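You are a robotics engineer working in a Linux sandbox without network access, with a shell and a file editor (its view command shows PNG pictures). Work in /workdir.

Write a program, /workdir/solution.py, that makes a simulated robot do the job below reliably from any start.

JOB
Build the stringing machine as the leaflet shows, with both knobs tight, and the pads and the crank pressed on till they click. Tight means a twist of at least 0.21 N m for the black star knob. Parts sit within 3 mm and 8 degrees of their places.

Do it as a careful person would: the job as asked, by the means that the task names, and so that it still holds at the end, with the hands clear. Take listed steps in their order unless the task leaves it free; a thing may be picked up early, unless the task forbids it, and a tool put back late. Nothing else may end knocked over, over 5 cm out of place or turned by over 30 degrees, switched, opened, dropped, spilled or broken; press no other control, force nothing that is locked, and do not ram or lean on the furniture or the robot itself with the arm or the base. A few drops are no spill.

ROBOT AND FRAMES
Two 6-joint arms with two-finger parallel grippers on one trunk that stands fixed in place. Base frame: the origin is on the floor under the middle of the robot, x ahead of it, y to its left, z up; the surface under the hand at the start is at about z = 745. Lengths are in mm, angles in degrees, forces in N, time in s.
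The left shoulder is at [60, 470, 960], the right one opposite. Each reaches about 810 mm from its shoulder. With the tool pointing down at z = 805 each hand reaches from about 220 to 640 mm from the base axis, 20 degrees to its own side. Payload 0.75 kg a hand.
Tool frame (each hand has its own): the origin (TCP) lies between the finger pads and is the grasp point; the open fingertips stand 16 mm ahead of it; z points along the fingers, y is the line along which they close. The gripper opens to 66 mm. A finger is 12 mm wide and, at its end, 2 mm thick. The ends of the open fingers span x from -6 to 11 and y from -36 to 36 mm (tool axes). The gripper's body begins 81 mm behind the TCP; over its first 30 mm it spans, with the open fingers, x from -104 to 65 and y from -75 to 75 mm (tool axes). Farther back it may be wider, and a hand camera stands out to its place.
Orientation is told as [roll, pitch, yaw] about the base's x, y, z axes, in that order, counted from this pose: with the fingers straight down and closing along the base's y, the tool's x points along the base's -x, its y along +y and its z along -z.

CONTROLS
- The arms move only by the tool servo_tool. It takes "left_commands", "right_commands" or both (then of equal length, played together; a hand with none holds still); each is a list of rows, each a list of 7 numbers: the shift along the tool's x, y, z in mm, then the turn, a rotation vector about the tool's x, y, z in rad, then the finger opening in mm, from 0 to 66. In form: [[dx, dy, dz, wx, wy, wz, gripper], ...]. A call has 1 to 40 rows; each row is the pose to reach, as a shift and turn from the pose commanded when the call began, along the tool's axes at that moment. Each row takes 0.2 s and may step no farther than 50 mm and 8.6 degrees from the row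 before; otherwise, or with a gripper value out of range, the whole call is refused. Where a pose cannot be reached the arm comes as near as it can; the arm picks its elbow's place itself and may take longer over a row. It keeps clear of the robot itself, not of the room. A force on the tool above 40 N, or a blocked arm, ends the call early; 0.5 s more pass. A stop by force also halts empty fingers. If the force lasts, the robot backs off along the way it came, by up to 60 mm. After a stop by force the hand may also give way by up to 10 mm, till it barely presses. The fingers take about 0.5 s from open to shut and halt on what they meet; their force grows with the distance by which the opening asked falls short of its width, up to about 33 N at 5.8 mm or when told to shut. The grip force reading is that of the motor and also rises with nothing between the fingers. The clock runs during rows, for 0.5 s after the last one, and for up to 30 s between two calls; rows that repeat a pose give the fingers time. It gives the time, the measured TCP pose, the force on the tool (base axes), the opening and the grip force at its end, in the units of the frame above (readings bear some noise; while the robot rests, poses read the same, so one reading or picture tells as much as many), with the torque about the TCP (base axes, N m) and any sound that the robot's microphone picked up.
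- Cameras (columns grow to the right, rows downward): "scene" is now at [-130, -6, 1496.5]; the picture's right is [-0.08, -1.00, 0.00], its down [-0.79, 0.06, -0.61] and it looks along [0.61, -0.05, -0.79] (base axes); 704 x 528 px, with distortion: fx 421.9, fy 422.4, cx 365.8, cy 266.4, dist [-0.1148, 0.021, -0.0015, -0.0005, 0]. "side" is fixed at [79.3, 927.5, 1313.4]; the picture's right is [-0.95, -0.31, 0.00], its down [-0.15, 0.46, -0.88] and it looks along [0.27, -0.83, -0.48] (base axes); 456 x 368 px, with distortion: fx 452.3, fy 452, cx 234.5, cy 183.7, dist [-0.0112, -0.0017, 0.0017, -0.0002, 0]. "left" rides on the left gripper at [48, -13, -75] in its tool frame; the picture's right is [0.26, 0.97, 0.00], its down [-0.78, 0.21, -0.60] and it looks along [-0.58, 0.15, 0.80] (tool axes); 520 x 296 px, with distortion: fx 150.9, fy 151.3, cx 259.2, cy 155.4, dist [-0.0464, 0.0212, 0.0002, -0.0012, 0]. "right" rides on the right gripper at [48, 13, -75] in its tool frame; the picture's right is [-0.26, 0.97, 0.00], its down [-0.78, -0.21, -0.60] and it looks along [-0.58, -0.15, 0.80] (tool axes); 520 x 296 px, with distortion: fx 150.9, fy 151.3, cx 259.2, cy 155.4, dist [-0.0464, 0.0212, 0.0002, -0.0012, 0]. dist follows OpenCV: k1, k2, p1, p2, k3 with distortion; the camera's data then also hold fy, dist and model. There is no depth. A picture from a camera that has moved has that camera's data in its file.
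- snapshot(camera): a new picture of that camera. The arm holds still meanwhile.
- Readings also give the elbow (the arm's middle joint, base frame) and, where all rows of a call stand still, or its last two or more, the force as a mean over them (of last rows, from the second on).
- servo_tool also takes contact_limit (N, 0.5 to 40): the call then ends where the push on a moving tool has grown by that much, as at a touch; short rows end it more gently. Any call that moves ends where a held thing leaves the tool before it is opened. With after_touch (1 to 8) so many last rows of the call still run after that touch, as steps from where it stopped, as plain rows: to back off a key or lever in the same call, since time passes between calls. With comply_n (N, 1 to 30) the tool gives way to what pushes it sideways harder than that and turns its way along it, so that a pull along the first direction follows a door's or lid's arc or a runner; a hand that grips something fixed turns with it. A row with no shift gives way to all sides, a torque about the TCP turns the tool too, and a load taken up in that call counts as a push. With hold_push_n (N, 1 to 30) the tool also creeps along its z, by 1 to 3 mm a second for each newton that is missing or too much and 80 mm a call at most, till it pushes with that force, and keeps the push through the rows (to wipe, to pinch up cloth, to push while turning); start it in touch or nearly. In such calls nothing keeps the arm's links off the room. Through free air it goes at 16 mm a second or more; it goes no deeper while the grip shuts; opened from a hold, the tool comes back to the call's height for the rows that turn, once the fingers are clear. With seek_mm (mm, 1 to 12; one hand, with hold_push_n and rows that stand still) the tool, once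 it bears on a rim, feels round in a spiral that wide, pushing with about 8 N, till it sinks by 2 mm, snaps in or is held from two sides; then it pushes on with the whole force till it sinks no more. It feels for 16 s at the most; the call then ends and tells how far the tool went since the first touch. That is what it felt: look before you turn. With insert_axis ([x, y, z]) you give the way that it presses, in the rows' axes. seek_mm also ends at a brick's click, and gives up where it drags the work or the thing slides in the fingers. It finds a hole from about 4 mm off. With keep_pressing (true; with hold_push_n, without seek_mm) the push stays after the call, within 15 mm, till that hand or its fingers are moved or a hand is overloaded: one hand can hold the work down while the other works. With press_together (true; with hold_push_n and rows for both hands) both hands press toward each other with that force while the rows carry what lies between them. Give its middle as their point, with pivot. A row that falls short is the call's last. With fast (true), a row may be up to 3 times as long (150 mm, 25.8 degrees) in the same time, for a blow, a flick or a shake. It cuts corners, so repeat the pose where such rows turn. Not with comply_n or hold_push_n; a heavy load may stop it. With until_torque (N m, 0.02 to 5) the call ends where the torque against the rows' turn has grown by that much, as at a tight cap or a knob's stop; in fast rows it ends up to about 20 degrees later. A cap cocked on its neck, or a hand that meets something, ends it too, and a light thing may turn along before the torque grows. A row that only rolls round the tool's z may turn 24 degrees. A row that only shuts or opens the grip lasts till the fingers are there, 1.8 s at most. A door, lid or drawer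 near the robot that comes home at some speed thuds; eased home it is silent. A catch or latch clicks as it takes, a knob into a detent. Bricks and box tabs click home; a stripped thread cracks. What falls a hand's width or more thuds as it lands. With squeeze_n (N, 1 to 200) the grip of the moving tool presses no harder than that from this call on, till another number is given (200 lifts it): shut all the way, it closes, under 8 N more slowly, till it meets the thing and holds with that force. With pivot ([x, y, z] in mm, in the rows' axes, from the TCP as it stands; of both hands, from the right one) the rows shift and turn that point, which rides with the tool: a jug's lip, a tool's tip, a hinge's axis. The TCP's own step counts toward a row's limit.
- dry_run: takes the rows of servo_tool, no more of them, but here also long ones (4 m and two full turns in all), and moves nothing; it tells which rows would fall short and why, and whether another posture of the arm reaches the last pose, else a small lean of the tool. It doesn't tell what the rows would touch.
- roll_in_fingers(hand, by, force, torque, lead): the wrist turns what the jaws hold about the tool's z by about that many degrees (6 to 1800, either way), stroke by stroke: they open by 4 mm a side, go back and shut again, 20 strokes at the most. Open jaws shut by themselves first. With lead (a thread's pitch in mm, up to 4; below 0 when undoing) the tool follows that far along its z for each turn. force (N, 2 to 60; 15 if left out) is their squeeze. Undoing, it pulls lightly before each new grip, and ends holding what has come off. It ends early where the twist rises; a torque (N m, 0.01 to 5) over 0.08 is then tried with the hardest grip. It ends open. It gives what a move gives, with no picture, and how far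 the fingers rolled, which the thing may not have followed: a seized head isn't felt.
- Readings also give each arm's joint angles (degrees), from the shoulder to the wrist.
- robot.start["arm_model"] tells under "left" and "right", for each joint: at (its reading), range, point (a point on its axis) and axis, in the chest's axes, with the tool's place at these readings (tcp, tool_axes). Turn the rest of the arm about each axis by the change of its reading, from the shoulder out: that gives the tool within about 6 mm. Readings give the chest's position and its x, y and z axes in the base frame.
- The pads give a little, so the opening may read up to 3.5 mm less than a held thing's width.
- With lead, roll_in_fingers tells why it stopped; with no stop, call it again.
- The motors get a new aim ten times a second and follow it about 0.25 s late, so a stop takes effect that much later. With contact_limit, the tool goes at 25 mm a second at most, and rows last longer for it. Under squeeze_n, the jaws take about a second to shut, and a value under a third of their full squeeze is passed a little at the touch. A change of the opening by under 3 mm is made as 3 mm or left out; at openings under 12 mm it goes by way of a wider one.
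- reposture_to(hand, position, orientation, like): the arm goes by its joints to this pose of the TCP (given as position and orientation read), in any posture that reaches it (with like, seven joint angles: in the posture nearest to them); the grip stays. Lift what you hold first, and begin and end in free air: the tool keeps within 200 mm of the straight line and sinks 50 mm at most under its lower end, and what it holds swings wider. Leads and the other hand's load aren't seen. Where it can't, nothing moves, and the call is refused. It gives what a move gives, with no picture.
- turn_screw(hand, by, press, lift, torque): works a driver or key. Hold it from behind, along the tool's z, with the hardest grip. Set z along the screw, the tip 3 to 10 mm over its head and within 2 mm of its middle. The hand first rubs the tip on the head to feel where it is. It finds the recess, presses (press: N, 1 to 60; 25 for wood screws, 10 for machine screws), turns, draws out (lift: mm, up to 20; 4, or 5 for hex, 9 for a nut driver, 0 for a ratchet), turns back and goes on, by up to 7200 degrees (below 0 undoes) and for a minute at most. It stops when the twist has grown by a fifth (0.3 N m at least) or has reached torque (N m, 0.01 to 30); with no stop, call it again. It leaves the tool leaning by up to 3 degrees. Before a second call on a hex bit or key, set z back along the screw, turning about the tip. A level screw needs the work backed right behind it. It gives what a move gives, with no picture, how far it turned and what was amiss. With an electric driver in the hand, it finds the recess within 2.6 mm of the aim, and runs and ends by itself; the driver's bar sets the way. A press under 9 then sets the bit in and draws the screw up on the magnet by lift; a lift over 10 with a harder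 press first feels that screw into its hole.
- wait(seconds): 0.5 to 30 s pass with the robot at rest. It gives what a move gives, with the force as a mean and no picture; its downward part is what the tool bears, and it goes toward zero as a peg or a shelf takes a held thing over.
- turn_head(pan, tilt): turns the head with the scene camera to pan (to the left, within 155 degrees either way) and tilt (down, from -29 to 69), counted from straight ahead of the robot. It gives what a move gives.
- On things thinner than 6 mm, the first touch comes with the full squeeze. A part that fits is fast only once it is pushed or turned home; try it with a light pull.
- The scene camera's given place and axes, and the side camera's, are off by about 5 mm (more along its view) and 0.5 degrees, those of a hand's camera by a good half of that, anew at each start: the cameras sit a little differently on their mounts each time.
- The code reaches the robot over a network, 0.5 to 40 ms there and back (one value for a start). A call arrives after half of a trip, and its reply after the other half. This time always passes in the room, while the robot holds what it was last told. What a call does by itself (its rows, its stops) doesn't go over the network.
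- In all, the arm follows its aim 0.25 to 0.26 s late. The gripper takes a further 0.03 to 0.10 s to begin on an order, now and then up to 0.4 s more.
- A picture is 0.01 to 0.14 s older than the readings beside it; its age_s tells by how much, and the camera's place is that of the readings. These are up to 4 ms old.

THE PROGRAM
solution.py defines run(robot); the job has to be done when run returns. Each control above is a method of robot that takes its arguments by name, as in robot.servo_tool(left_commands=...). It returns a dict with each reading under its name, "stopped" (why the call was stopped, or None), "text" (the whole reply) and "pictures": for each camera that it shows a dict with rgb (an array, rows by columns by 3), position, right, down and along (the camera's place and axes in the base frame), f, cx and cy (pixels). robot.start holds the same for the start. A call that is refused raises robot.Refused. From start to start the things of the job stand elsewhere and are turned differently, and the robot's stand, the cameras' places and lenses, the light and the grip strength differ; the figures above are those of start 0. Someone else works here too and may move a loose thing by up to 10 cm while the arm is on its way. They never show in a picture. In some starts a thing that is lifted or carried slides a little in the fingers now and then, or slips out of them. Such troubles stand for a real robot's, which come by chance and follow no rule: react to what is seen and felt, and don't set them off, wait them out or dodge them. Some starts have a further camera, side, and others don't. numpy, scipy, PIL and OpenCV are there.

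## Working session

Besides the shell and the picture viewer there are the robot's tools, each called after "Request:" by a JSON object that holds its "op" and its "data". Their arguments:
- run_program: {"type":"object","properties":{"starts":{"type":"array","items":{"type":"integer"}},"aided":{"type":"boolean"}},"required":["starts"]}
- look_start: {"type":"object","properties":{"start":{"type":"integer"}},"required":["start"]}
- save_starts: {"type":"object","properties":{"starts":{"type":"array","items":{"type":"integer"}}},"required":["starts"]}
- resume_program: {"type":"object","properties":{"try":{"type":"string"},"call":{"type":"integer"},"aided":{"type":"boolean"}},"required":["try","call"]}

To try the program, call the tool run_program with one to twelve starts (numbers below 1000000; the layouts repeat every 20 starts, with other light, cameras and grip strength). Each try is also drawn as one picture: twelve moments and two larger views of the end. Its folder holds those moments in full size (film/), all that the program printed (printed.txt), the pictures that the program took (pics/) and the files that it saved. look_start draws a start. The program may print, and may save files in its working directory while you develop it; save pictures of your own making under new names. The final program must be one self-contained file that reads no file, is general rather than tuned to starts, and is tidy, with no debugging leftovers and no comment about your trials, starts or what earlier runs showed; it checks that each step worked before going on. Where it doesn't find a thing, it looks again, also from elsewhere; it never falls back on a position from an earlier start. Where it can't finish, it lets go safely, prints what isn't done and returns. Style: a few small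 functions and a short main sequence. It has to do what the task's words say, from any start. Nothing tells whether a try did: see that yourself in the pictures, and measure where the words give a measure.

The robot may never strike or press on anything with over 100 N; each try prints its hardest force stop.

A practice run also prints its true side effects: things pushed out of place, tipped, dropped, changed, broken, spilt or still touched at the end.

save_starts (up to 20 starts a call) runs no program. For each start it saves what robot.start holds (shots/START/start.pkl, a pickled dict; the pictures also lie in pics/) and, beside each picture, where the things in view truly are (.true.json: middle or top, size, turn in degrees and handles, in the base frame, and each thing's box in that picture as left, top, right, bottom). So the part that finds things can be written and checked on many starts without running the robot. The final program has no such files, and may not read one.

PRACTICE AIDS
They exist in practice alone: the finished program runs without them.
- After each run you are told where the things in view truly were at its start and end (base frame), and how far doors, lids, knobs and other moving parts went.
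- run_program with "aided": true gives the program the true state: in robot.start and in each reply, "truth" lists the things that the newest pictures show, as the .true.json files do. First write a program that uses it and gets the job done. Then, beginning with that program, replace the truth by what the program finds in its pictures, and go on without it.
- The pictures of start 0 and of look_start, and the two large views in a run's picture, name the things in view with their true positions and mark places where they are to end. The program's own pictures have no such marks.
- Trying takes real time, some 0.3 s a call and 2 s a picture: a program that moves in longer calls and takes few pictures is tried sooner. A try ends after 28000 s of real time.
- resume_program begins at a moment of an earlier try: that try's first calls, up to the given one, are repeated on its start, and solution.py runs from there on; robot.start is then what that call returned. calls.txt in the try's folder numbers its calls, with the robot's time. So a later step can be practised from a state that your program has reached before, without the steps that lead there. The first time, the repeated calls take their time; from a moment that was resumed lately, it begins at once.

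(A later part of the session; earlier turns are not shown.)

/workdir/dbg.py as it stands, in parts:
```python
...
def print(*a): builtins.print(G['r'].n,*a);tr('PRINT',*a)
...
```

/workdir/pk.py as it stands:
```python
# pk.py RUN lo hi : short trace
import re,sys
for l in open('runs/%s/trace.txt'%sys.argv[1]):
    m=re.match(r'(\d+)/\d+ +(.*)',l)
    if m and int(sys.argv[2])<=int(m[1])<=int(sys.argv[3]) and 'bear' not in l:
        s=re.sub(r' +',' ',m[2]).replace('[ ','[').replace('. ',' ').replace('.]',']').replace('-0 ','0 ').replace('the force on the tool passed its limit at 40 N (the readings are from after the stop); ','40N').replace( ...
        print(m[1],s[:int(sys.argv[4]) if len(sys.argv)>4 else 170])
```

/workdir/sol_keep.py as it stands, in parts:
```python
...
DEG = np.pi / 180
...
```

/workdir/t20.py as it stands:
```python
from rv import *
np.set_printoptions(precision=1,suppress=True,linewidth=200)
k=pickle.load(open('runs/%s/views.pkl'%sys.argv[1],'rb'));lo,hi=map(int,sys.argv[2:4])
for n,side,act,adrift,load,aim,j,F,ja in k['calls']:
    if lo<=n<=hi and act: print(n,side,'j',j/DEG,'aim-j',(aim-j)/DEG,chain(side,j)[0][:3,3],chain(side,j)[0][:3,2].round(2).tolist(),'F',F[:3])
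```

Request:
{"op": "resume_program", "data": {"try": "039_start48", "call": 683, "aided": true}}

```text
start 48: the program ran to its end; ended at 1816 s after 21 calls; force stops 10, the hardest at 45 N; side effects: none; picture: runs/041_start48/film.png
truly, at the start (base frame, mm): white bearing ring middle [240.0, 342.0, 760.0], turned 173.0 degrees; turntable bar middle [268.0, -10.0, 786.0], turned -89.0 degrees; yellow lock pin middle [355.0, 286.0, 766.0], turned -125.0 degrees; black tower middle [389.0, 466.0, 776.0], turned 3.0 degrees; support fork middle [609.0, 403.0, 760.0], turned 149.0 degrees; black tower middle [390.0, -398.0, 776.0], turned 89.0 degrees; support fork middle [521.0, -298.0, 765.0], turned 94.0 degrees; toothed wheel middle [287.0, -257.0, 759.0], turned 89.0 degrees; green string drum middle [382.0, -259.0, 771.0], turned 89.0 degrees; black star knob middle [224.0, 427.0, 756.0], turned -140.0 degrees; red side pad middle [371.0, 382.0, 764.0], turned -158.0 degrees; red side pad middle [338.0, 382.0, 764.0], turned -97.0 degrees; black star knob middle [386.0, -330.0, 765.0], turned 89.0 degrees; red side pad middle [229.0, -280.0, 764.0], turned -165.0 degrees; red side pad middle [206.0, -429.0, 754.0], turned 114.0 degrees; winding crank middle [324.0, -326.0, 764.0], turned 9.0 degrees
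truly, at the end (base frame, mm): white bearing ring middle [436.0, 75.0, 785.0], turned -69.0 degrees; turntable bar middle [436.0, 74.0, 832.0], turned -72.0 degrees; yellow lock pin middle [455.0, 18.0, 804.0], turned 177.0 degrees; black tower middle [389.0, 217.0, 827.0], turned 22.0 degrees; support fork middle [391.0, 208.0, 861.0], turned -77.0 degrees; black tower middle [483.0, -67.0, 827.0], turned 18.0 degrees; support fork middle [480.0, -59.0, 861.0], turned 109.0 degrees; toothed wheel middle [287.0, -257.0, 759.0], turned 89.0 degrees; green string drum middle [382.0, -259.0, 771.0], turned 89.0 degrees; black star knob middle [491.0, 181.0, 790.0], turned 96.0 degrees; red side pad middle [371.0, 382.0, 764.0], turned -158.0 degrees; red side pad middle [338.0, 382.0, 764.0], turned -97.0 degrees; black star knob middle [390.0, -401.0, 765.0], turned 91.0 degrees; red side pad middle [229.0, -280.0, 764.0], turned -165.0 degrees; red side pad middle [206.0, -429.0, 754.0], turned 114.0 degrees; winding crank middle [324.0, -326.0, 764.0], turned 9.0 degrees
start None [([371.0, 382.0, 764.0], 0, -158), ([338.0, 382.0, 764.0], 0, -97), ([229.0, -280.0, 764.0], 0, -165), ([206.0, -429.0, 754.0], 90, 114)]
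[]
waited None [([371.0, 382.0, 764.0], 0, -158), ([338.0, 382.0, 764.0], 0, -97), ([229.0, -280.0, 764.0], 0, -165), ([206.0, -429.0, 754.0], 90, 114)]
[228.4, -405.7, 826.0] []
step None [([371.0, 382.0, 764.0], 0, -158), ([338.0, 382.0, 764.0], 0, -97), ([229.0, -280.0, 764.0], 0, -165), ([206.0, -429.0, 754.0], 90, 114)]
[225.4, -410.4, 825.1] []
step None [([371.0, 382.0, 764.0], 0, -158), ([338.0, 382.0, 764.0], 0, -97), ([229.0, -280.0, 764.0], 0, -165), ([206.0, -429.0, 754.0], 90, 114)]
[223.0, -415.3, 824.5] []
step None [([371.0, 382.0, 764.0], 0, -158), ([338.0, 382.0, 764.0], 0, -97), ([229.0, -280.0, 764.0], 0, -165), ([206.0, -429.0, 754.0], 90, 114)]
[221.1, -418.5, 824.0] []
step None [([371.0, 382.0, 764.0], 0, -158), ([338.0, 382.0, 764.0], 0, -97), ([229.0, -280.0, 764.0], 0, -165), ([206.0, -429.0, 754.0], 90, 114)]
[218.6, -421.7, 824.4] []
step None [([371.0, 382.0, 764.0], 0, -158), ([338.0, 382.0, 764.0], 0, -97), ([229.0, -280.0, 764.0], 0, -165), ([206.0, -429.0, 754.0], 90, 114)]
[217.3, -424.4, 823.3] []
step None [([371.0, 382.0, 764.0], 0, -158), ([338.0, 382.0, 764.0], 0, -97), ([229.0, -280.0, 764.0], 0, -165), ([206.0, -429.0, 754.0], 90, 114)]
[216.2, -427.2, 823.8] []
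step None [([371.0, 382.0, 764.0], 0, -158), ([338.0, 382.0, 764.0], 0, -97), ([229.0, -280.0, 764.0], 0, -165), ([206.0, -429.0, 754.0], 90, 114)]
[215.0, -429.2, 823.1] []
step None [([371.0, 382.0, 764.0], 0, -158), ([338.0, 382.0, 764.0], 0, -97), ([229.0, -280.0, 764.0], 0, -165), ([206.0, -429.0, 754.0], 90, 114)]
[]
waited None [([371.0, 382.0, 764.0], 0, -158), ([338.0, 382.0, 764.0], 0, -97), ([229.0, -280.0, 764.0], 0, -165), ([206.0, -429.0, 754.0], 90, 114)]
```

```bash
cd /workdir; for d in runs/036_start* runs/039_start*; do echo "$d: $(grep -h 'gauge pin' $d/trace.txt | awk '{print $1,$4}' | tr '\n' ';')  bar: $(grep -h 'gauge bar' $d/trace.txt | sed 's/.*\[.* \([-0-9.]*\) *\] m.*/\1/' | tr '\n' ' ')"; done; python3 pk.py 039_start48 380 670 200 | grep -v "every row" | head -70
```

```text
runs/036_start44:   bar: 
runs/036_start52: 428/893 -0.7;1212/3121 0.3;  bar: 0.2 0.2  
runs/036_start53: 177/487 -0.8;1375/3683 -0.4;  bar: 0.2 0.1  
runs/036_start54: 159/456 -0.1;1115/2877 0.3;  bar: -0.3 -0.3  -0.3 
runs/036_start55: 147/392 0.1;1294/3199 -1.1;  bar: 0.3 0.3 -0.6 -0.5 
runs/036_start56: 197/540 -0.2;  bar: -0.1 -0.1 
runs/036_start57:   bar: 
runs/036_start58:   bar: 
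runs/036_start59: 142/431 -0.8;1127/2932 -0.6;  bar: -0.2 -0.2 -1.2 -0.4 
runs/039_start43: 173/431 0.8;1130/2848 -0.6;  bar:   2.1  
runs/039_start44: 240/640 0.6;  bar: -29.8 -29.9 
runs/039_start47: 223/500 0.2;1435/2928 -0.2;  bar:  0.1 -1.6  
runs/039_start48: 254/565 0.1;  bar: -0.3 -0.2 
runs/039_start49: 183/483 0.2;939/2477 -0.4;  bar: 0.1 0.1   
runs/039_start50: 171/454 1.4;1200/2778 -0.3;  bar:   -0.1 
runs/039_start51:   bar: 
runs/039_start56: 252/549 -0.6;1055/2590 0.3;  bar: -0.2 0.3 0.4 0.4 
runs/039_start57: 254/715 0.4;1215/3233 -1.4;  bar: -29.6 -29.7 -4.7 0.9 0.4 -0.1 
runs/039_start58: 180/511 1.5;  bar: 29.9  
383 gauge fork 1.7 [0.1 0.2 0 0 0 0.8] m 0.57 T[-4.3 -0.9 0.2] y90 t0
383 ===== knob
389 gauge fork 1.4 [0.4 -0.3 0 0 0 -0.7] m 0.67 T[-4.7 -0.4 0.3] y-91 t0
407 take knob left True merit 0.70 lean 19 open 46 gap 27.0 [233.8 429.1 756 ]
415 feel [0.3 -0.2 1.7]/0 T[-4 -0.5 -0.5] y-90 t1 bar -3.8 lean 20 set [0.8 0.5] end [1.6 0.7] lv 14 -0.8
423 peck [0.3 -0.2 1.5]/0 T[-4.2 -0.4 -1.5] y-93 t2 bar -3.5 lean 20 set [0.2 0.4] end [-0.6 -0.5] lv 14 -3.6
423 lower True [-0.6 -0.5 10.4 -0.1 0.1 -0.2] F[3.1 0.8 6.6]
433 gauge knob 7.3 [0 -0.5 7.3 0 0 -0.1] m 0.58 T[-4.6 -0.2 0.7] y-93 t0
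433 strokes 180 0
497 > stop 3 (left hand): the torque grew by the amount asked; 
510 tighten False h 0.0 M 0.39 gap 30.7 angle 29
515 > stop 3 (left hand): the torque grew by the amount asked; 
520 tighten True h 0.0 M 0.74 gap 27.0 angle 6
532 gauge knob 0.2 [0.1 0.3 0 0 0 27.4] m 0.61 T[-4.2 -0.4 1.1] y-127 t0
532 ===== knob
537 gauge fork 2.3 [0.4 0.3 0 0 0 0.8] m 0.63 T[-4.5 -1.2 0.2] y86 t0
552 take knob right True merit 0.58 lean 0 open 46 gap 26.7 [395.8 -330 765 ]
558 feel [0.2 0.4 -0.2]/0 T[-4.9 -0.3 0.7] y25 t0 bar -4.4 lean 0 set [0.1 -0.2] end [0.9 0.8] lv 14 -1.0
565 peck [0.3 0.4 -0.4]/1 T[-5.3 -0.3 1.3] y26 t1 bar -4.2 lean 0 set [0.1 -0.1] end [0.1 0.8] lv 13 -4.2
565 lower True [0.1 0.8 9.8 0.2 0 -0.1] F[1.5 0.1 7.3]
575 gauge knob 7.4 [-0.2 -0.1 7.4 0 0 0.6] m 0.61 T[-4.6 -1.4 0.6] y26 t0
575 strokes 180 0
643 > stop 8 (right hand): the torque grew by the amount asked; 
654 tighten True h 0.0 M 0.65 gap 26.7 angle 50
666 gauge knob 0.1 [-0.2 -0.2 0 0 0 10.2] m 0.26 T[-8.3 -1 1.1] y-3 t0
666 ===== pad
670 gauge fork 0.7 [-0.2 0.6 0 0 0 -0.3] m 0.60 T[-4.5 -1.1 0.3] y82 t0
```

```bash
cd /workdir; python3 pk.py 039_start48 215 392 170 | grep -v "every row" | head -60; grep -h "gauge bar" runs/039_start{43,47,49,50,57}/trace.txt | cut -c1-150
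```

```text
215 peck [0.1 -0.5 -4.4]/1 T[-4.5 -1.1 0.1] y-90 t1 bar 0.0 lean 20 set [0.3 0 ] end [-0.2 -0.6] lv 23 -7.2
216 lower True [-0.4 -0.9 0.8 -0.2 -0.2 -0.5] F[0.3 1.7 0.3]
222 gauge bar 0.7 [0.3 -0.5 0 0 0 -0.3] m 0.78 T[-5.2 -1.3 0.3] y-90 t0
222 ===== pin
226 gauge bar 1.2 [0.2 -0.3 0 0 0 -0.2] m 0.73 T[-5.5 -1.5 0.3] y-90 t0
236 take pin left True merit 0.62 lean 10 open 38 gap 18.0 [365 286 766]
246 peck [0.4 -0.2 0 ]/0 T[-5.2 -0.4 -0.6] y168 t1 bar -0.3 lean 10 set [0.6 0 ] end [0.3 -0.1] lv 22 -6.2
248 lower True [0.3 0 1.3 -0.2 -0.2 -0.1] F[-6.1 6.7 3.7]
254 gauge pin 0.1 [0.2 -0.1 0 0 0 0 ] m 0.70 T[-4.5 -0.5 0.6] y168 t0
254 ===== tower
268 take tower left True merit 0.78 lean 0 open 58 gap 39.4 [399.5 466.6 776.5]
273 peck [0.3 0.1 -0.2]/0 T[-4.6 -1 0.2] y0 t0 bar -0.3 lean 0 set [0.1 0.5] end [0.5 -1 ] lv 68 -7.0
275 > the left : [-1.6, 0.5, -53.1] stop 3 (left hand): sank; 
276 lower True [-0.9 0.7 -0.6 -0.5 -0.4 -0.1] F[-3.7 1.4 0.1]
288 gauge tower -0.1 [0 -0.6 0 0 0 -0.1] m 0.74 T[-4.5 -0.3 -0.2] y0 t0
288 ===== tower
300 take tower right True merit 0.81 lean 10 open 58 gap 39.1 [399.3 -398.9 776.5]
306 peck [0.2 -1.1 -0.4]/0 T[-4.7 0.9 0.4] y0 t1 bar -0.6 lean 10 set [0 -0.2] end [-0.7 0 ] lv 68 -7.1
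308 lower True [0.1 -0.7 0 0 -0.1 0.2] F[0.7 -0.3 4.1]
317 gauge tower 0.7 [0.2 -0.1 0 0 0 -0.3] m 0.64 T[-4.8 -0.4 -0.3] y0 t0
317 ===== fork
325 inspect fork 0.62 False [618.7 404.1 762.1] [0.1 0 1 ] T[-4.5 -1.9 -2.1] y149 t6
339 take fork left True merit 0.76 lean 15 open 66 gap 55.2 [619.1 403.6 760.5]
346 peck [-0.2 -0.1 0.2]/1 T[-5.5 -1.6 -1.3] y-90 t1 bar 0.2 lean 19 set [0.1 0 ] end [-0.2 -1.1] lv 23 -7.4
347 lower True [0.3 -0.2 1.5 -0.2 -0.2 -0.3] F[4 0 4.8]
357 gauge fork 0.7 [0.3 -0.3 0 0 0 -0.7] m 0.69 T[-5.2 -0.6 0.2] y-90 t0
357 ===== fork
368 take fork right True merit 0.69 lean 0 open 66 gap 55.2 [531.3 -298.5 765 ]
373 peck [0.1 0.4 0.4]/0 T[-4.5 -0.8 -0.5] y90 t0 bar 0.4 lean 0 set [-0.2 0.1] end [-1.5 0.5] lv 23 -8.1
374 lower True [-2 0.1 1.1 0 0 -0.1] F[-3 -4.6 2.7]
383 gauge fork 1.7 [0.1 0.2 0 0 0 0.8] m 0.57 T[-4.3 -0.9 0.2] y90 t0
383 ===== knob
389 gauge fork 1.4 [0.4 -0.3 0 0 0 -0.7] m 0.67 T[-4.7 -0.4 0.3] y-91 t0
140/352 gauge bar 0.9 [ 0.  -0.1  0.   0.  -0.   0. ] m 0.93 T[-1.8  0.3  0.3] y-90 t0
144/362 gauge bar 1.1 [ 0.2 -0.4  0.  -0.  -0.   0. ] m 0.94 T[-1.6  0.4  0.3] y-90 t0
1113/2806 gauge bar 0.2 [-0.7 -0.5  0.   0.  -0.   2.1] m 0.88 T[-1.5  1.6  0.3] y-88 t0
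1126/2838 gauge bar -0.8 [-0.4  0.2  0.   0.  -0.  -0. ] m 0.75 T[-2.2  1.9  0.3] y-90 t0
187/423 gauge bar 0.6 [ 0.2 -0.3  0.   0.  -0.   0. ] m 0.75 T[ 0.2 -1.9  0.3] y90 t0
191/432 gauge bar 0.8 [ 0.5 -0.3  0.   0.  -0.   0.1] m 0.77 T[ 0.3 -1.6  0.3] y90 t0
1417/2882 gauge bar 2.6 [-0.6  0.8  0.   0.   0.  -1.6] m 0.78 T[ 1.1 -0.7  0.3] y88 t0
1431/2914 gauge bar -0.2 [-0.1  0.4  0.   0.  -0.   0. ] m 0.77 T[ 0.5 -1.2  0.3] y90 t0
122/328 gauge bar 0.9 [ 0.5  0.2  0.   0.  -0.   0.1] m 0.75 T[-3.5  2.   0.3] y-90 t0
126/336 gauge bar 0.8 [ 0.4  0.1  0.   0.  -0.   0.1] m 0.77 T[-3.5  2.   0.3] y-90 t0
921/2431 gauge bar -0.2 [-0.1  0.5  0.   0.   0.  -2. ] m 0.78 T[-2.8  1.5  0.3] y-92 t0
935/2463 gauge bar -0.4 [ 0.3  0.8  0.   0.  -0.  -0. ] m 0.77 T[-3.1  1.8  0.3] y-90 t0
135/358 gauge bar 1.0 [ 0.1  0.3  0.   0.  -0.  -0. ] m 0.76 T[-2.2  2.4  0.3] y-90 t0
139/366 gauge bar 0.5 [ 0.2  0.3  0.   0.  -0.   0. ] m 0.79 T[-2.3  2.6  0.3] y-90 t0
1196/2764 gauge bar -0.5 [-0.6  1.1  0.  -0.  -0.  -0.1] m 0.84 T[-2.1  2.7  0.3] y-90 t0
146/413 gauge bar 1.0 [  0.1   0.6   0.    0.    0.  -29.6] m 0.69 T[-6.9 -0.5  0.3] y-120 t0
150/422 gauge bar 1.5 [  0.1   0.6   0.    0.    0.  -29.7] m 0.75 T[-6.9 -0.5  0.3] y-120 t0
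176/522 gauge bar 2.0 [-0.4  0.2  0.  -0.  -0.  -4.7] m 0.27 T[-6.5  0.   0.3] y-91 t0
192/559 gauge bar 1.3 [-0.5 -0.5  0.   0.  -0.   0.9] m 0.71 T[-5.8 -0.1  0.3] y-89 t0
211/594 gauge bar 1.4 [-0.4  0.3  0.   0.  -0.   0.4] m 0.74 T[-6.6 -1.   0.3] y-90 t0
1208/3203 gauge bar 0.5 [-0.5  0.2  0.   0.   0.  -0.1] m 0.75 T[-6.5 -0.1  0.3] y-90 t0
```

```bash
cd /workdir; python3 t20.py 039_start48 389 424 | cut -c1-200; python3 rv.py 039_start48 386 433 1
```

```text
394 1 j [-39.7 -14.5 114.8   0.1  79.3  -0.1] aim-j [-0.4 -0.7 -0.2 -0.1 -0.  -0.2] [ 275.1  648.3 1012.3] [0.01, 0.0, -1.0] F [6.9 4.3 1.8]
395 -1 j [ 47.9  35.9  61.6 -11.5  63.1  50.4] aim-j [ 0.  -0.5 -1.2 -0.1 -0.2  0.3] [481.  -56.8 943.8] [0.36, 0.13, -0.93] F [-10.1 -10.7  -1.9]
396 -1 j [ 57.   47.8  56.1 -12.7  54.6  55.6] aim-j [-0.1 -0.4 -1.1 -0.1 -0.2  0.1] [431.8  37.2 862.7] [0.35, 0.21, -0.91] F [ -6.9 -10.8   1.3]
397 -1 j [ 56.2  52.1  53.6 -12.8  52.9  56. ] aim-j [-0.3 -0.6 -1.  -0.1 -0.1 -0.2] [443.5  39.3 833.6] [0.35, 0.21, -0.91] F [-10.3 -13.6   2. ]
398 -1 j [ 56.2  52.9  54.3 -13.1  51.2  56.4] aim-j [-0.3 -0.3 -0.3 -0.1 -0.2 -0.1] [443.6  39.6 823.2] [0.36, 0.21, -0.91] F [-0.9 -0.8  6. ]
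399 -1 j [ 56.2  52.9  54.4 -13.2  51.   56.4] aim-j [-0.3  2.7  1.4  0.6  0.9 -0.1] [444.   39.6 822.7] [0.36, 0.21, -0.91] F [-3.  -4.2 24.8]
400 1 j [ 13.9   2.  143.    2.3  55.3  -4.9] aim-j [ 0.6 -0.4  0.2  0.1  0.  -0.3] [227.1 421.8 824.9] [-0.34, 0.05, -0.94] F [2.9 1.1 4. ]
402 1 j [ 14.    9.6 144.2   2.   46.1  -4.8] aim-j [ 0.4 -0.2  0.3 -0.1  0.1  0.6] [227.2 423.1 788.8] [-0.34, 0.06, -0.94] F [2.6 0.6 4. ]
403 1 j [ 13.7   9.9 144.2   2.2  46.1  -4.9] aim-j [ 0.7 -0.4  0.3 -0.3  0.1  0.7] [226.8 423.8 788.1] [-0.34, 0.05, -0.94] F [2.4 1.4 3.6]
404 1 j [ 14.4   9.7 144.2   2.   46.3  -4.2] aim-j [ 0.3 -0.4  0.4 -0.3 -0.1  0.4] [225.7 422.4 788.7] [-0.34, 0.06, -0.94] F [1.1 1.3 3.6]
405 1 j [ 14.4  14.9 144.6   1.5  40.9  -3.7] aim-j [-0.3 -0.2  0.2  0.1 -0.1  0.1] [224.7 424.4 766.2] [-0.34, 0.07, -0.94] F [ 1.  -0.9  4. ]
406 1 j [ 14.3  15.  144.6   1.4  40.8  -3.7] aim-j [-0.3 -0.3  0.1  0.1 -0.1  0.1] [224.6 424.5 766. ] [-0.34, 0.07, -0.94] F [ 0.8 -0.8  0.9]
407 1 j [ 14.3   2.2 144.    2.   54.   -4.5] aim-j [ 0.1 -0.9 -0.8 -0.   0.4 -0. ] [223.1 422.8 820.9] [-0.34, 0.06, -0.94] F [-1.9  0.4 -6.1]
408 1 j [ 13.4 -67.4 144.    2.1 108.9  -5.2] aim-j [  3.2   2.5 -13.    3.3   8.9  11.3] [  76.7  459.  1001.8] [-0.1, -0.01, -0.99] F [ 3.1  2.4 -1.4]
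409 1 j [ 30.1   1.5  89.8  16.7 101.1  45.7] aim-j [ -5.6  -0.5 -13.4   3.9  10.8   5.2] [ 313.1  258.4 1064.4] [-0.33, -0.14, -0.94] F [-6.4  5.8 -4.6]
410 1 j [29.3 32.9 80.7 18.6 79.7 47.2] aim-j [-4.8 -3.9 -4.2  2.   5.9  3.6] [419.  197.  874.3] [-0.34, -0.17, -0.93] F [-14.5  12.5  25.6]
413 1 j [23.7 32.4 75.  19.7 86.  47.1] aim-j [ 0.2 -0.4 -1.2  0.   0.3 -0.4] [449.6 225.7 908.7] [-0.33, -0.22, -0.92] F [-11.9   5.3  -0.9]
414 1 j [24.3 33.1 74.1 19.8 85.6 47.6] aim-j [ 0.3 -0.4 -0.2  0.3  0.1 -0.3] [451.2 219.5 905.9] [-0.33, -0.22, -0.92] F [ 3.1 -0.3  3.6]
415 1 j [24.2 33.7 75.  19.9 84.  46.8] aim-j [ 0.4  0.1  0.2  0.2 -0.5 -0.1] [452.1 219.7 896.6] [-0.32, -0.23, -0.92] F [ 5.5 -0.4 12.1]
416 1 j [24.2 32.1 73.3 19.9 87.1 48. ] aim-j [ 0.3 -1.8 -1.4  0.1  0.4 -0. ] [451.  219.8 919.4] [-0.32, -0.23, -0.92] F [ 0.8 -0.8 -5.9]
417 1 j [23.6 32.  73.2 20.  87.4 47.2] aim-j [-0.2 -1.8 -0.6  0.1  0.5 -0.2] [453.6 223.9 921. ] [-0.32, -0.23, -0.92] F [ 8.2 -4.6 -2.1]
419 1 j [23.5 32.4 75.  19.9 85.8 46.9] aim-j [-0.3 -0.5 -0.   0.2 -0.  -0.1] [450.8 225.9 908.7] [-0.33, -0.23, -0.92] F [ 2.  -1.9  3.6]
420 1 j [23.4 32.5 75.6 20.  85.2 46.9] aim-j [ 0.5 -0.3 -0.3  0.1  0.  -0.2] [450.3 226.9 904.9] [-0.33, -0.23, -0.92] F [2.7 0.  3.9]
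421 1 j [23.6 32.8 75.1 19.9 85.3 46.9] aim-j [ 0.4 -0.6  0.   0.2  0.  -0.1] [451.3 225.5 904.3] [-0.33, -0.23, -0.92] F [ 2.3 -1.   3.4]
422 1 j [23.5 32.9 75.2 19.9 85.5 47.2] aim-j [ 0.5 -0.7  0.1  0.2 -0.2 -0.3] [450.3 226.1 903.6] [-0.33, -0.23, -0.92] F [-2.7  1.1  2.2]
423 1 j [23.6 33.5 76.3 20.1 83.8 46.4] aim-j [ 0.4 -0.3  0.2  0.1 -0.6 -0.2] [449.6 225.1 893. ] [-0.33, -0.23, -0.92] F [3.1 0.8 6.6]
424 1 j [23.7 33.9 76.3 20.1 83.4 46.3] aim-j [ 0.3 -0.7  0.2  0.1 -0.3 -0.1] [450.  224.8 889.4] [-0.33, -0.23, -0.92] F [ 0.3 -0.8  2.6]
```

View /workdir/v/rv.png

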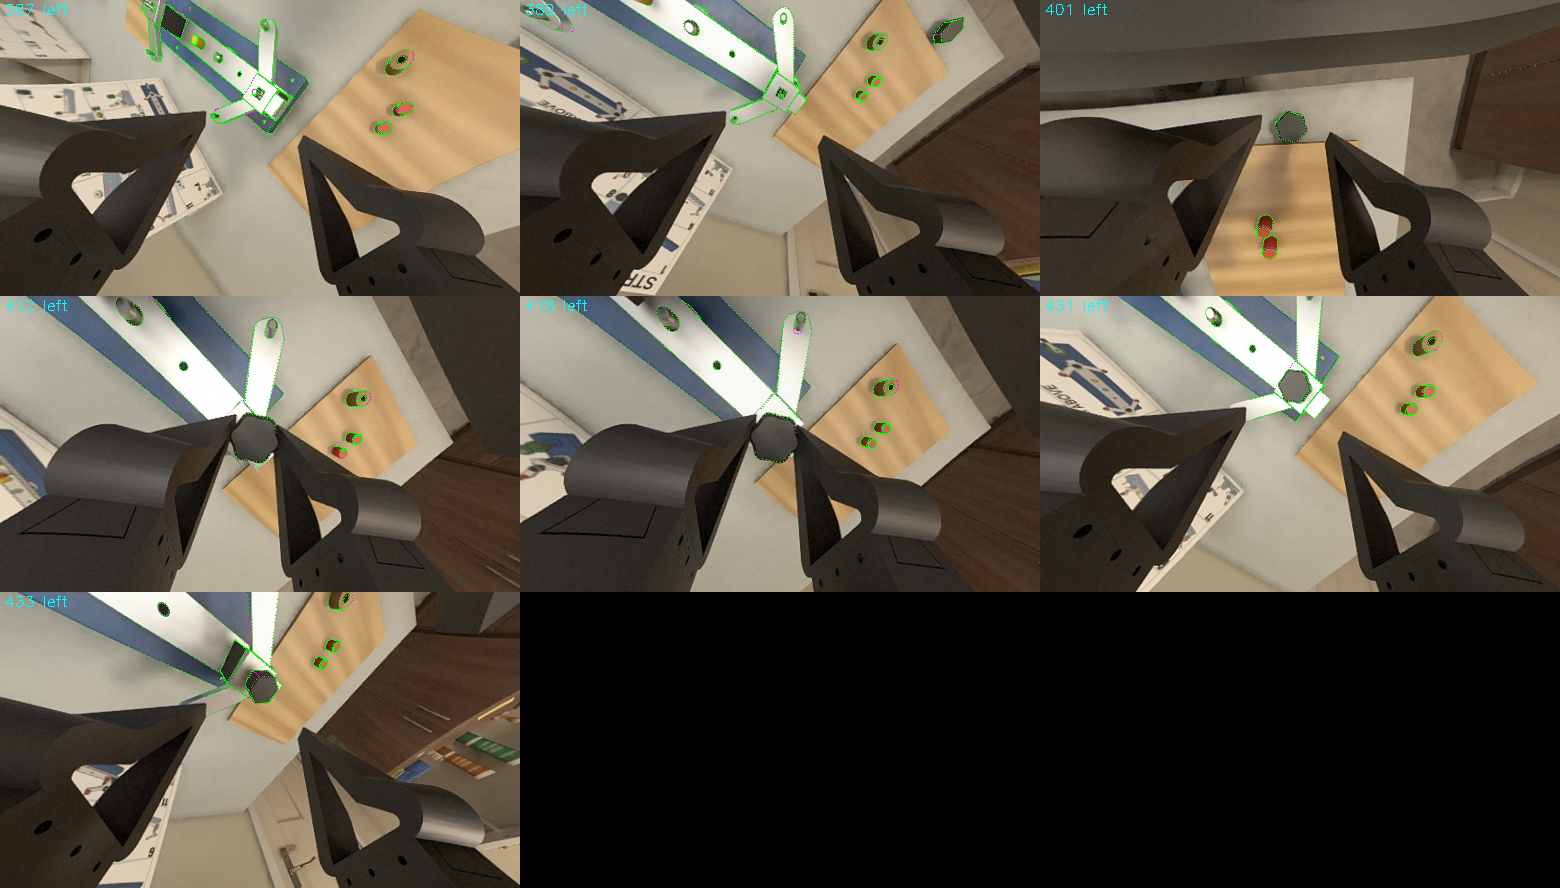

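```bash
cd /workdir; grep -E "^(40[7-9]|41[0-2]|67[5-8])/" runs/039_start48/trace.txt | cut -c1-250; python3 - <<'E'
from rv import *
np.set_printoptions(precision=1,suppress=True,linewidth=200)
for d in sorted(glob.glob('runs/03[69]_start*')):
    try: k=pickle.load(open(d+'/views.pkl','rb'))
    except Exception: continue
    if 'calls' not in k: continue
    out=[]
    for c in k['calls']:
        n,side,act,adrift,load,aim,j,F=c[:8]
        if act:
            ja=np.delete(np.array(c[8]),2)*DEG if len(c)>8 else j
            r=lambda q:306*np.sin(q[1]+.197)+300*np.sin(q[1]+q[2])
            if abs(aim-ja).max()>5*DEG or r(aim)<110: out.append((n,int(abs(aim-ja).max()/DEG),int(r(aim)),int(aim[1]/DEG)))
    print(d,out[:30])
E
```

```text
407/980 take knob left True merit 0.70 lean 19 open 46 gap 27.0 [233.8 429.1 756. ]
675/1785    > every row is in reach
runs/036_start44 []
runs/036_start52 [(236, 5, 545, 43), (267, 5, 548, 44), (273, 5, 547, 44), (281, 5, 560, 47)]
runs/036_start53 []
runs/036_start54 []
runs/036_start55 []
runs/036_start56 []
runs/036_start57 [(137, 5, 565, 48), (184, 5, 565, 48), (296, 5, 555, 45), (384, 5, 566, 49), (392, 5, 565, 49), (427, 5, 564, 48)]
runs/036_start58 [(164, 5, 564, 48), (165, 5, 564, 48), (177, 5, 563, 48)]
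runs/036_start59 []
runs/039_start43 []
runs/039_start44 []
runs/039_start47 []
runs/039_start48 [(158, 6, 556, 46), (408, 12, 27, -64), (409, 13, 358, 1), (410, 5, 487, 29), (676, 55, 23, -68), (677, 94, 304, 14), (697, 0, 92, -52), (701, 27, -23, -83), (702, 71, 191, -7)]
runs/039_start49 []
runs/039_start50 []
runs/039_start51 []
runs/039_start56 []
runs/039_start57 [(246, 5, 564, 49)]
runs/039_start58 []
```

```bash
cd /workdir; python3 pk.py 039_start44 60 215 150 | grep -v "every row" | head -50; python3 t20.py 039_start44 95 135 | cut -c1-180
```

```text
66 found 28 views [('bar', 450, -167, 786, 0.71), ('fork', 661, 197, 765, 0.63), ('fork', 695, -527, 765, 0.62), ('wheel', 438, -424, 759, 0.65), ('ring'
66 ===== ring
74 inspect ring 0.71 False [374.3 138.5 757.7] [-0.2 0 1 ] T[4.5 -0.5 -0.7] y-6 t14
83 take ring right True merit 0.93 lean 35 open 66 gap 52.8 [376 138.5 756.7]
99 peck [-0.3 -0.4 0.1]/0 T[1.9 -3.2 0.4] y-73 t1 bar 0.0 lean 30 set [0.3 0.7] end [1 1.8] lv 36 -3.2
111 peck [-0.5 -0.1 0.2]/0 T[1.5 -3.2 -0.2] y-71 t12 bar 0.0 lean 30 set [-0.5 0.2] end [0.6 0.8] lv 33 -4.4
112 lower True [1.3 0.7 5.4 -0.1 -0.3 0.3] F[-2.7 -2.7 8.3]
118 gauge ring 0.2 [-0.5 -0.2 0 0 0 0.1] m 0.81 T[1.7 -2.7 0.3] y-69 t0
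118 ===== bar
127 take bar right True merit 0.64 lean 29 open 66 gap 47.9 [449.5 -168.5 785.9]
134 peck [-0.3 0 -6.3]/1 T[1.4 -2.2 -1.1] y60 t1 bar 0.0 lean 30 set [-0.2 0.3] end [-0.1 1.4] lv 18 -7.5
135 lower True [0.2 1.4 1.1 -0.2 0.2 0 ] F[3.5 1.2 1.5]
142 gauge bar 0.9 [-1.1 -0.3 0 0 0 -29.8] m 0.71 T[1.8 -2.3 0.3] y60 t0
142 ===== pin
146 gauge bar 2.0 [-0.8 -0.2 0 0 0 -29.9] m 0.67 T[1.6 -1.9 0.3] y60 t0
163 straightened
167 PRINT trying again: the bar isn't seen in its place
171 PRINT trying again: the bar isn't seen in its place
175 PRINT trying again: the bar isn't seen in its place
192 take pin left True merit 0.52 lean 49 open 38 gap 18.1 [502.9 287.9 775 ]
201 put [0 0.1 0.7]/0 T[3.2 -1.6 -0.9] y-60 t90 bar -29.8 [415.2 72.8 755 ] [-0.9 -0.5 0 ]
207 inspect pin 0.63 True [395.8 60.1 755 ] [-0.9 -0.5 0 ] T[3 -1.1 0 ] y-63 t92
95 -1 j [  39.5   50.7   56.7  -13.2   45.8 -149.5] aim-j [ 0.4 -1.2  0.6 -0.3 -0.7  0.2] [580.9 -83.5 839.7] [0.46, 0.16, -0.87] F [-4.5 -4.5  1.4]
96 -1 j [  39.5   49.7   58.4  -13.6   44.4 -149.1] aim-j [ 0.3 -0.4 -0.9  0.1  0.5 -0. ] [579.5 -84.  841.8] [0.47, 0.17, -0.87] F [2.5 0.5 2.9]
97 -1 j [  39.7   50.3   56.6  -13.5   46.  -149.1] aim-j [ 0.2 -0.8 -0.1 -0.  -0.3 -0.1] [580.4 -82.1 844.1] [0.46, 0.17, -0.87] F [ 0.3 -1.1  2. ]
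98 -1 j [  39.7   51.3   57.1  -13.9   44.3 -148.8] aim-j [ 0.2 -0.6  0.1 -0.2 -0.3  0.4] [581.1 -81.2 832.8] [0.47, 0.17, -0.87] F [4.3 4.6 7.1]
99 -1 j [  39.7   51.3   57.7  -14.4   43.4 -148.4] aim-j [ 0.2 -0.2 -0.4  0.2  0.1  0.2] [581.3 -81.3 830.6] [0.47, 0.17, -0.87] F [5.6 4.9 7.4]
100 -1 j [  39.8   49.4   56.   -12.8   46.9 -150.3] aim-j [ 0.2 -2.5 -1.  -0.4  0.  -0. ] [580.2 -79.2 856.9] [0.46, 0.18, -0.87] F [ 2.1  1.9 -5.6]
101 -1 j [  39.8   49.    56.3  -12.7   47.7 -149.8] aim-j [ 0.1 -2.3 -0.3  0.1 -0.2 -0.1] [578.  -80.9 858.2] [0.46, 0.17, -0.87] F [15.3 12.1 -2.8]
103 -1 j [  39.8   49.6   57.   -13.5   45.9 -149.6] aim-j [ 0.  -0.6 -0.1 -0.2 -0.2  0.4] [579.  -80.4 849.7] [0.47, 0.17, -0.87] F [2.4 1.2 3.7]
104 -1 j [  39.8   50.    57.2  -14.    45.5 -148.8] aim-j [ 0.2 -0.6 -0.2  0.  -0.2  0. ] [579.7 -81.6 845.2] [0.47, 0.17, -0.87] F [ 0.  -0.9  2.5]
105 -1 j [  39.7   49.5   58.1  -13.8   44.9 -149. ] aim-j [ 0.3 -0.1 -0.8 -0.1 -0.1  0.2] [578.9 -83.2 844.7] [0.47, 0.17, -0.87] F [2.5 0.6 2. ]
106 -1 j [  39.5   50.1   57.8  -13.7   44.8 -149.1] aim-j [ 0.4 -0.4 -0.7 -0.2  0.1  0.3] [580.4 -83.7 841.1] [0.47, 0.17, -0.87] F [ 0.2 -0.9  3.1]
107 -1 j [  39.9   50.4   57.2  -13.8   45.1 -148.8] aim-j [ 0.1 -0.8 -0.1 -0.2 -0.2  0.1] [579.  -79.9 840.7] [0.47, 0.17, -0.87] F [-1.  -0.3  2.3]
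108 -1 j [  39.8   50.2   57.4  -14.    45.  -148.6] aim-j [ 0.2 -0.6 -0.2  0.  -0.2 -0.2] [579.4 -81.2 841.9] [0.47, 0.17, -0.87] F [2.3 1.8 3.8]
109 -1 j [  39.6   50.3   57.5  -13.9   44.7 -149. ] aim-j [ 0.3 -0.8 -0.2 -0.1  0.1  0.2] [580.8 -82.3 840.7] [0.47, 0.17, -0.87] F [3.2 0.8 4. ]
110 -1 j [  39.8   49.9   57.8  -14.    44.8 -148.9] aim-j [ 0.2 -0.5 -0.5  0.   0.1  0.1] [579.  -82.1 842.2] [0.47, 0.17, -0.87] F [3.5 1.7 3.6]
111 -1 j [  39.8   51.3   58.5  -14.7   42.5 -148.1] aim-j [ 0.2 -0.3 -0.5  0.1  0.4  0.3] [580.2 -81.8 826.2] [0.47, 0.17, -0.86] F [1.8 0.6 4.6]
112 -1 j [  39.8   54.    58.5  -15.7   40.2 -146.9] aim-j [ 0.3 -0.2  0.1 -0.2 -0.6  0.7] [580.9 -82.  800. ] [0.47, 0.17, -0.87] F [-2.7 -2.7  8.3]
113 -1 j [  39.8   54.4   58.4  -15.8   40.1 -146.6] aim-j [ 0.2 -0.6  0.1 -0.  -0.4  0.4] [580.4 -82.3 795.7] [0.47, 0.16, -0.87] F [-5.4 -5.8  4.9]
114 -1 j [  39.8   49.6   56.4  -13.5   46.8 -149.5] aim-j [ 0.3 -2.4 -1.1  0.1  0.1 -0.7] [579.8 -81.4 852.1] [0.46, 0.17, -0.87] F [ 0.   0.5 -6.2]
115 -1 j [  36.2   50.6   45.     4.    68.7 -152.9] aim-j [-0.2 -0.4 -1.4  0.1 -0.1 -0.2] [555.  -92.  883.5] [0.18, 0.21, -0.96] F [-15.7 -10.   -0.5]
117 -1 j [  46.3   34.    96.7  -73.7   23.8 -135.8] aim-j [ 0.  -0.1 -1.   1.2 -0.  -1.3] [ 508.7 -112.3  843.3] [0.71, 0.18, -0.68] F [2.  0.6 4.5]
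119 -1 j [ 28.2  20.8 107.   46.6  35.7 -83.8] aim-j [-0.4 -0.  -0.5  0.1 -0.2  0. ] [ 442.1 -169.4  872.3] [0.15, 0.56, -0.81] F [ 0.1 -0.1  2.8]
120 -1 j [ 28.2  25.9 106.9  46.4  32.1 -83.5] aim-j [-0.4 -0.4 -0.4  0.3  0.1 -0.3] [ 446.1 -175.5  831.5] [0.15, 0.52, -0.84] F [-4.7 -2.6  2.1]
122 -1 j [ 28.2  29.6 107.4  51.3  28.9 -89.2] aim-j [-0.4 -0.3  0.1  0.9 -0.1 -1.3] [ 447.7 -176.7  803.1] [0.15, 0.51, -0.85] F [1.6 0.  4.1]
123 -1 j [ 28.2  29.5 107.5  51.8  28.7 -89.9] aim-j [ 0.2 -0.2 -0.1  0.4  0.1 -0.6] [ 447.8 -176.6  803.6] [0.16, 0.51, -0.84] F [2.2 1.2 3. ]
124 -1 j [ 28.   29.8 107.6  52.2  29.1 -90.5] aim-j [ 0.3 -0.4 -0.   0.1 -0.2 -0. ] [ 446.9 -177.3  801.4] [0.15, 0.51, -0.84] F [ 0.8 -0.7  2.7]
125 -1 j [ 28.1  34.1 107.7  58.4  26.5 -97.2] aim-j [ 0.3 -0.5 -0.2  0.1 -0.3 -0.2] [ 445.7 -178.5  769.6] [0.15, 0.51, -0.85] F [-0.3 -0.7  4.3]
126 -1 j [ 28.1  34.2 107.6  58.4  26.2 -97.6] aim-j [ 0.2 -0.5 -0.1  0.  -0.   0.1] [ 446.3 -178.2  769.4] [0.15, 0.51, -0.85] F [1.8 0.2 4.4]
127 -1 j [ 28.2  26.4 107.7  47.5  31.6 -85.5] aim-j [ 0.1 -2.8 -0.7  0.7  0.1  0. ] [ 442.8 -177.2  824. ] [0.14, 0.51, -0.85] F [  8.1   3.7 -14.6]
128 -1 j [ 30.8  40.3  58.   23.7  55.6 -44. ] aim-j [ 0.4 -1.6 -1.2  0.7 -0.7  0.2] [564.  -92.1 941.4] [0.22, 0.52, -0.83] F [-18.4 -10.9  -8.6]
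129 -1 j [ 31.3  49.7  54.9  21.9  48.6 -40.5] aim-j [ 0.1 -1.1 -2.   0.6 -0.3  0. ] [587.  -84.5 864.9] [0.25, 0.48, -0.84] F [-13.9  -9.2  -3.8]
131 -1 j [ 31.2  49.8  57.7  23.6  46.5 -42. ] aim-j [ 0.1 -4.1 -1.5  0.6 -0.3 -0.4] [581.9 -85.7 850. ] [0.24, 0.49, -0.84] F [ 28.6  16.9 -15.2]
132 -1 j [ 30.9  49.8  57.7  24.2  45.8 -42.9] aim-j [ 0.4 -1.2 -1.3  0.2 -0.1  0.3] [585.3 -87.2 850.7] [0.25, 0.49, -0.83] F [ 3.   1.9 -2. ]
133 -1 j [ 31.2  49.8  57.1  23.2  46.  -41.6] aim-j [ 0.2 -1.2 -1.2  0.6 -0.1 -0.4] [586.2 -85.4 854. ] [0.26, 0.49, -0.83] F [ 3.   1.8 -1.9]
134 -1 j [ 31.3  51.9  57.2  23.7  44.2 -42.5] aim-j [ 0.1 -1.6 -0.4  0.9 -0.8 -0.8] [586.5 -84.4 832.6] [0.25, 0.48, -0.84] F [ 0.4 -0.2 -1.5]
135 -1 j [ 31.2  52.8  57.3  24.4  43.3 -43.3] aim-j [ 0.2 -1.4 -0.2  0.8 -1.1 -0.6] [587.  -84.4 823.5] [0.25, 0.49, -0.84] F [3.5 1.2 1.5]
```

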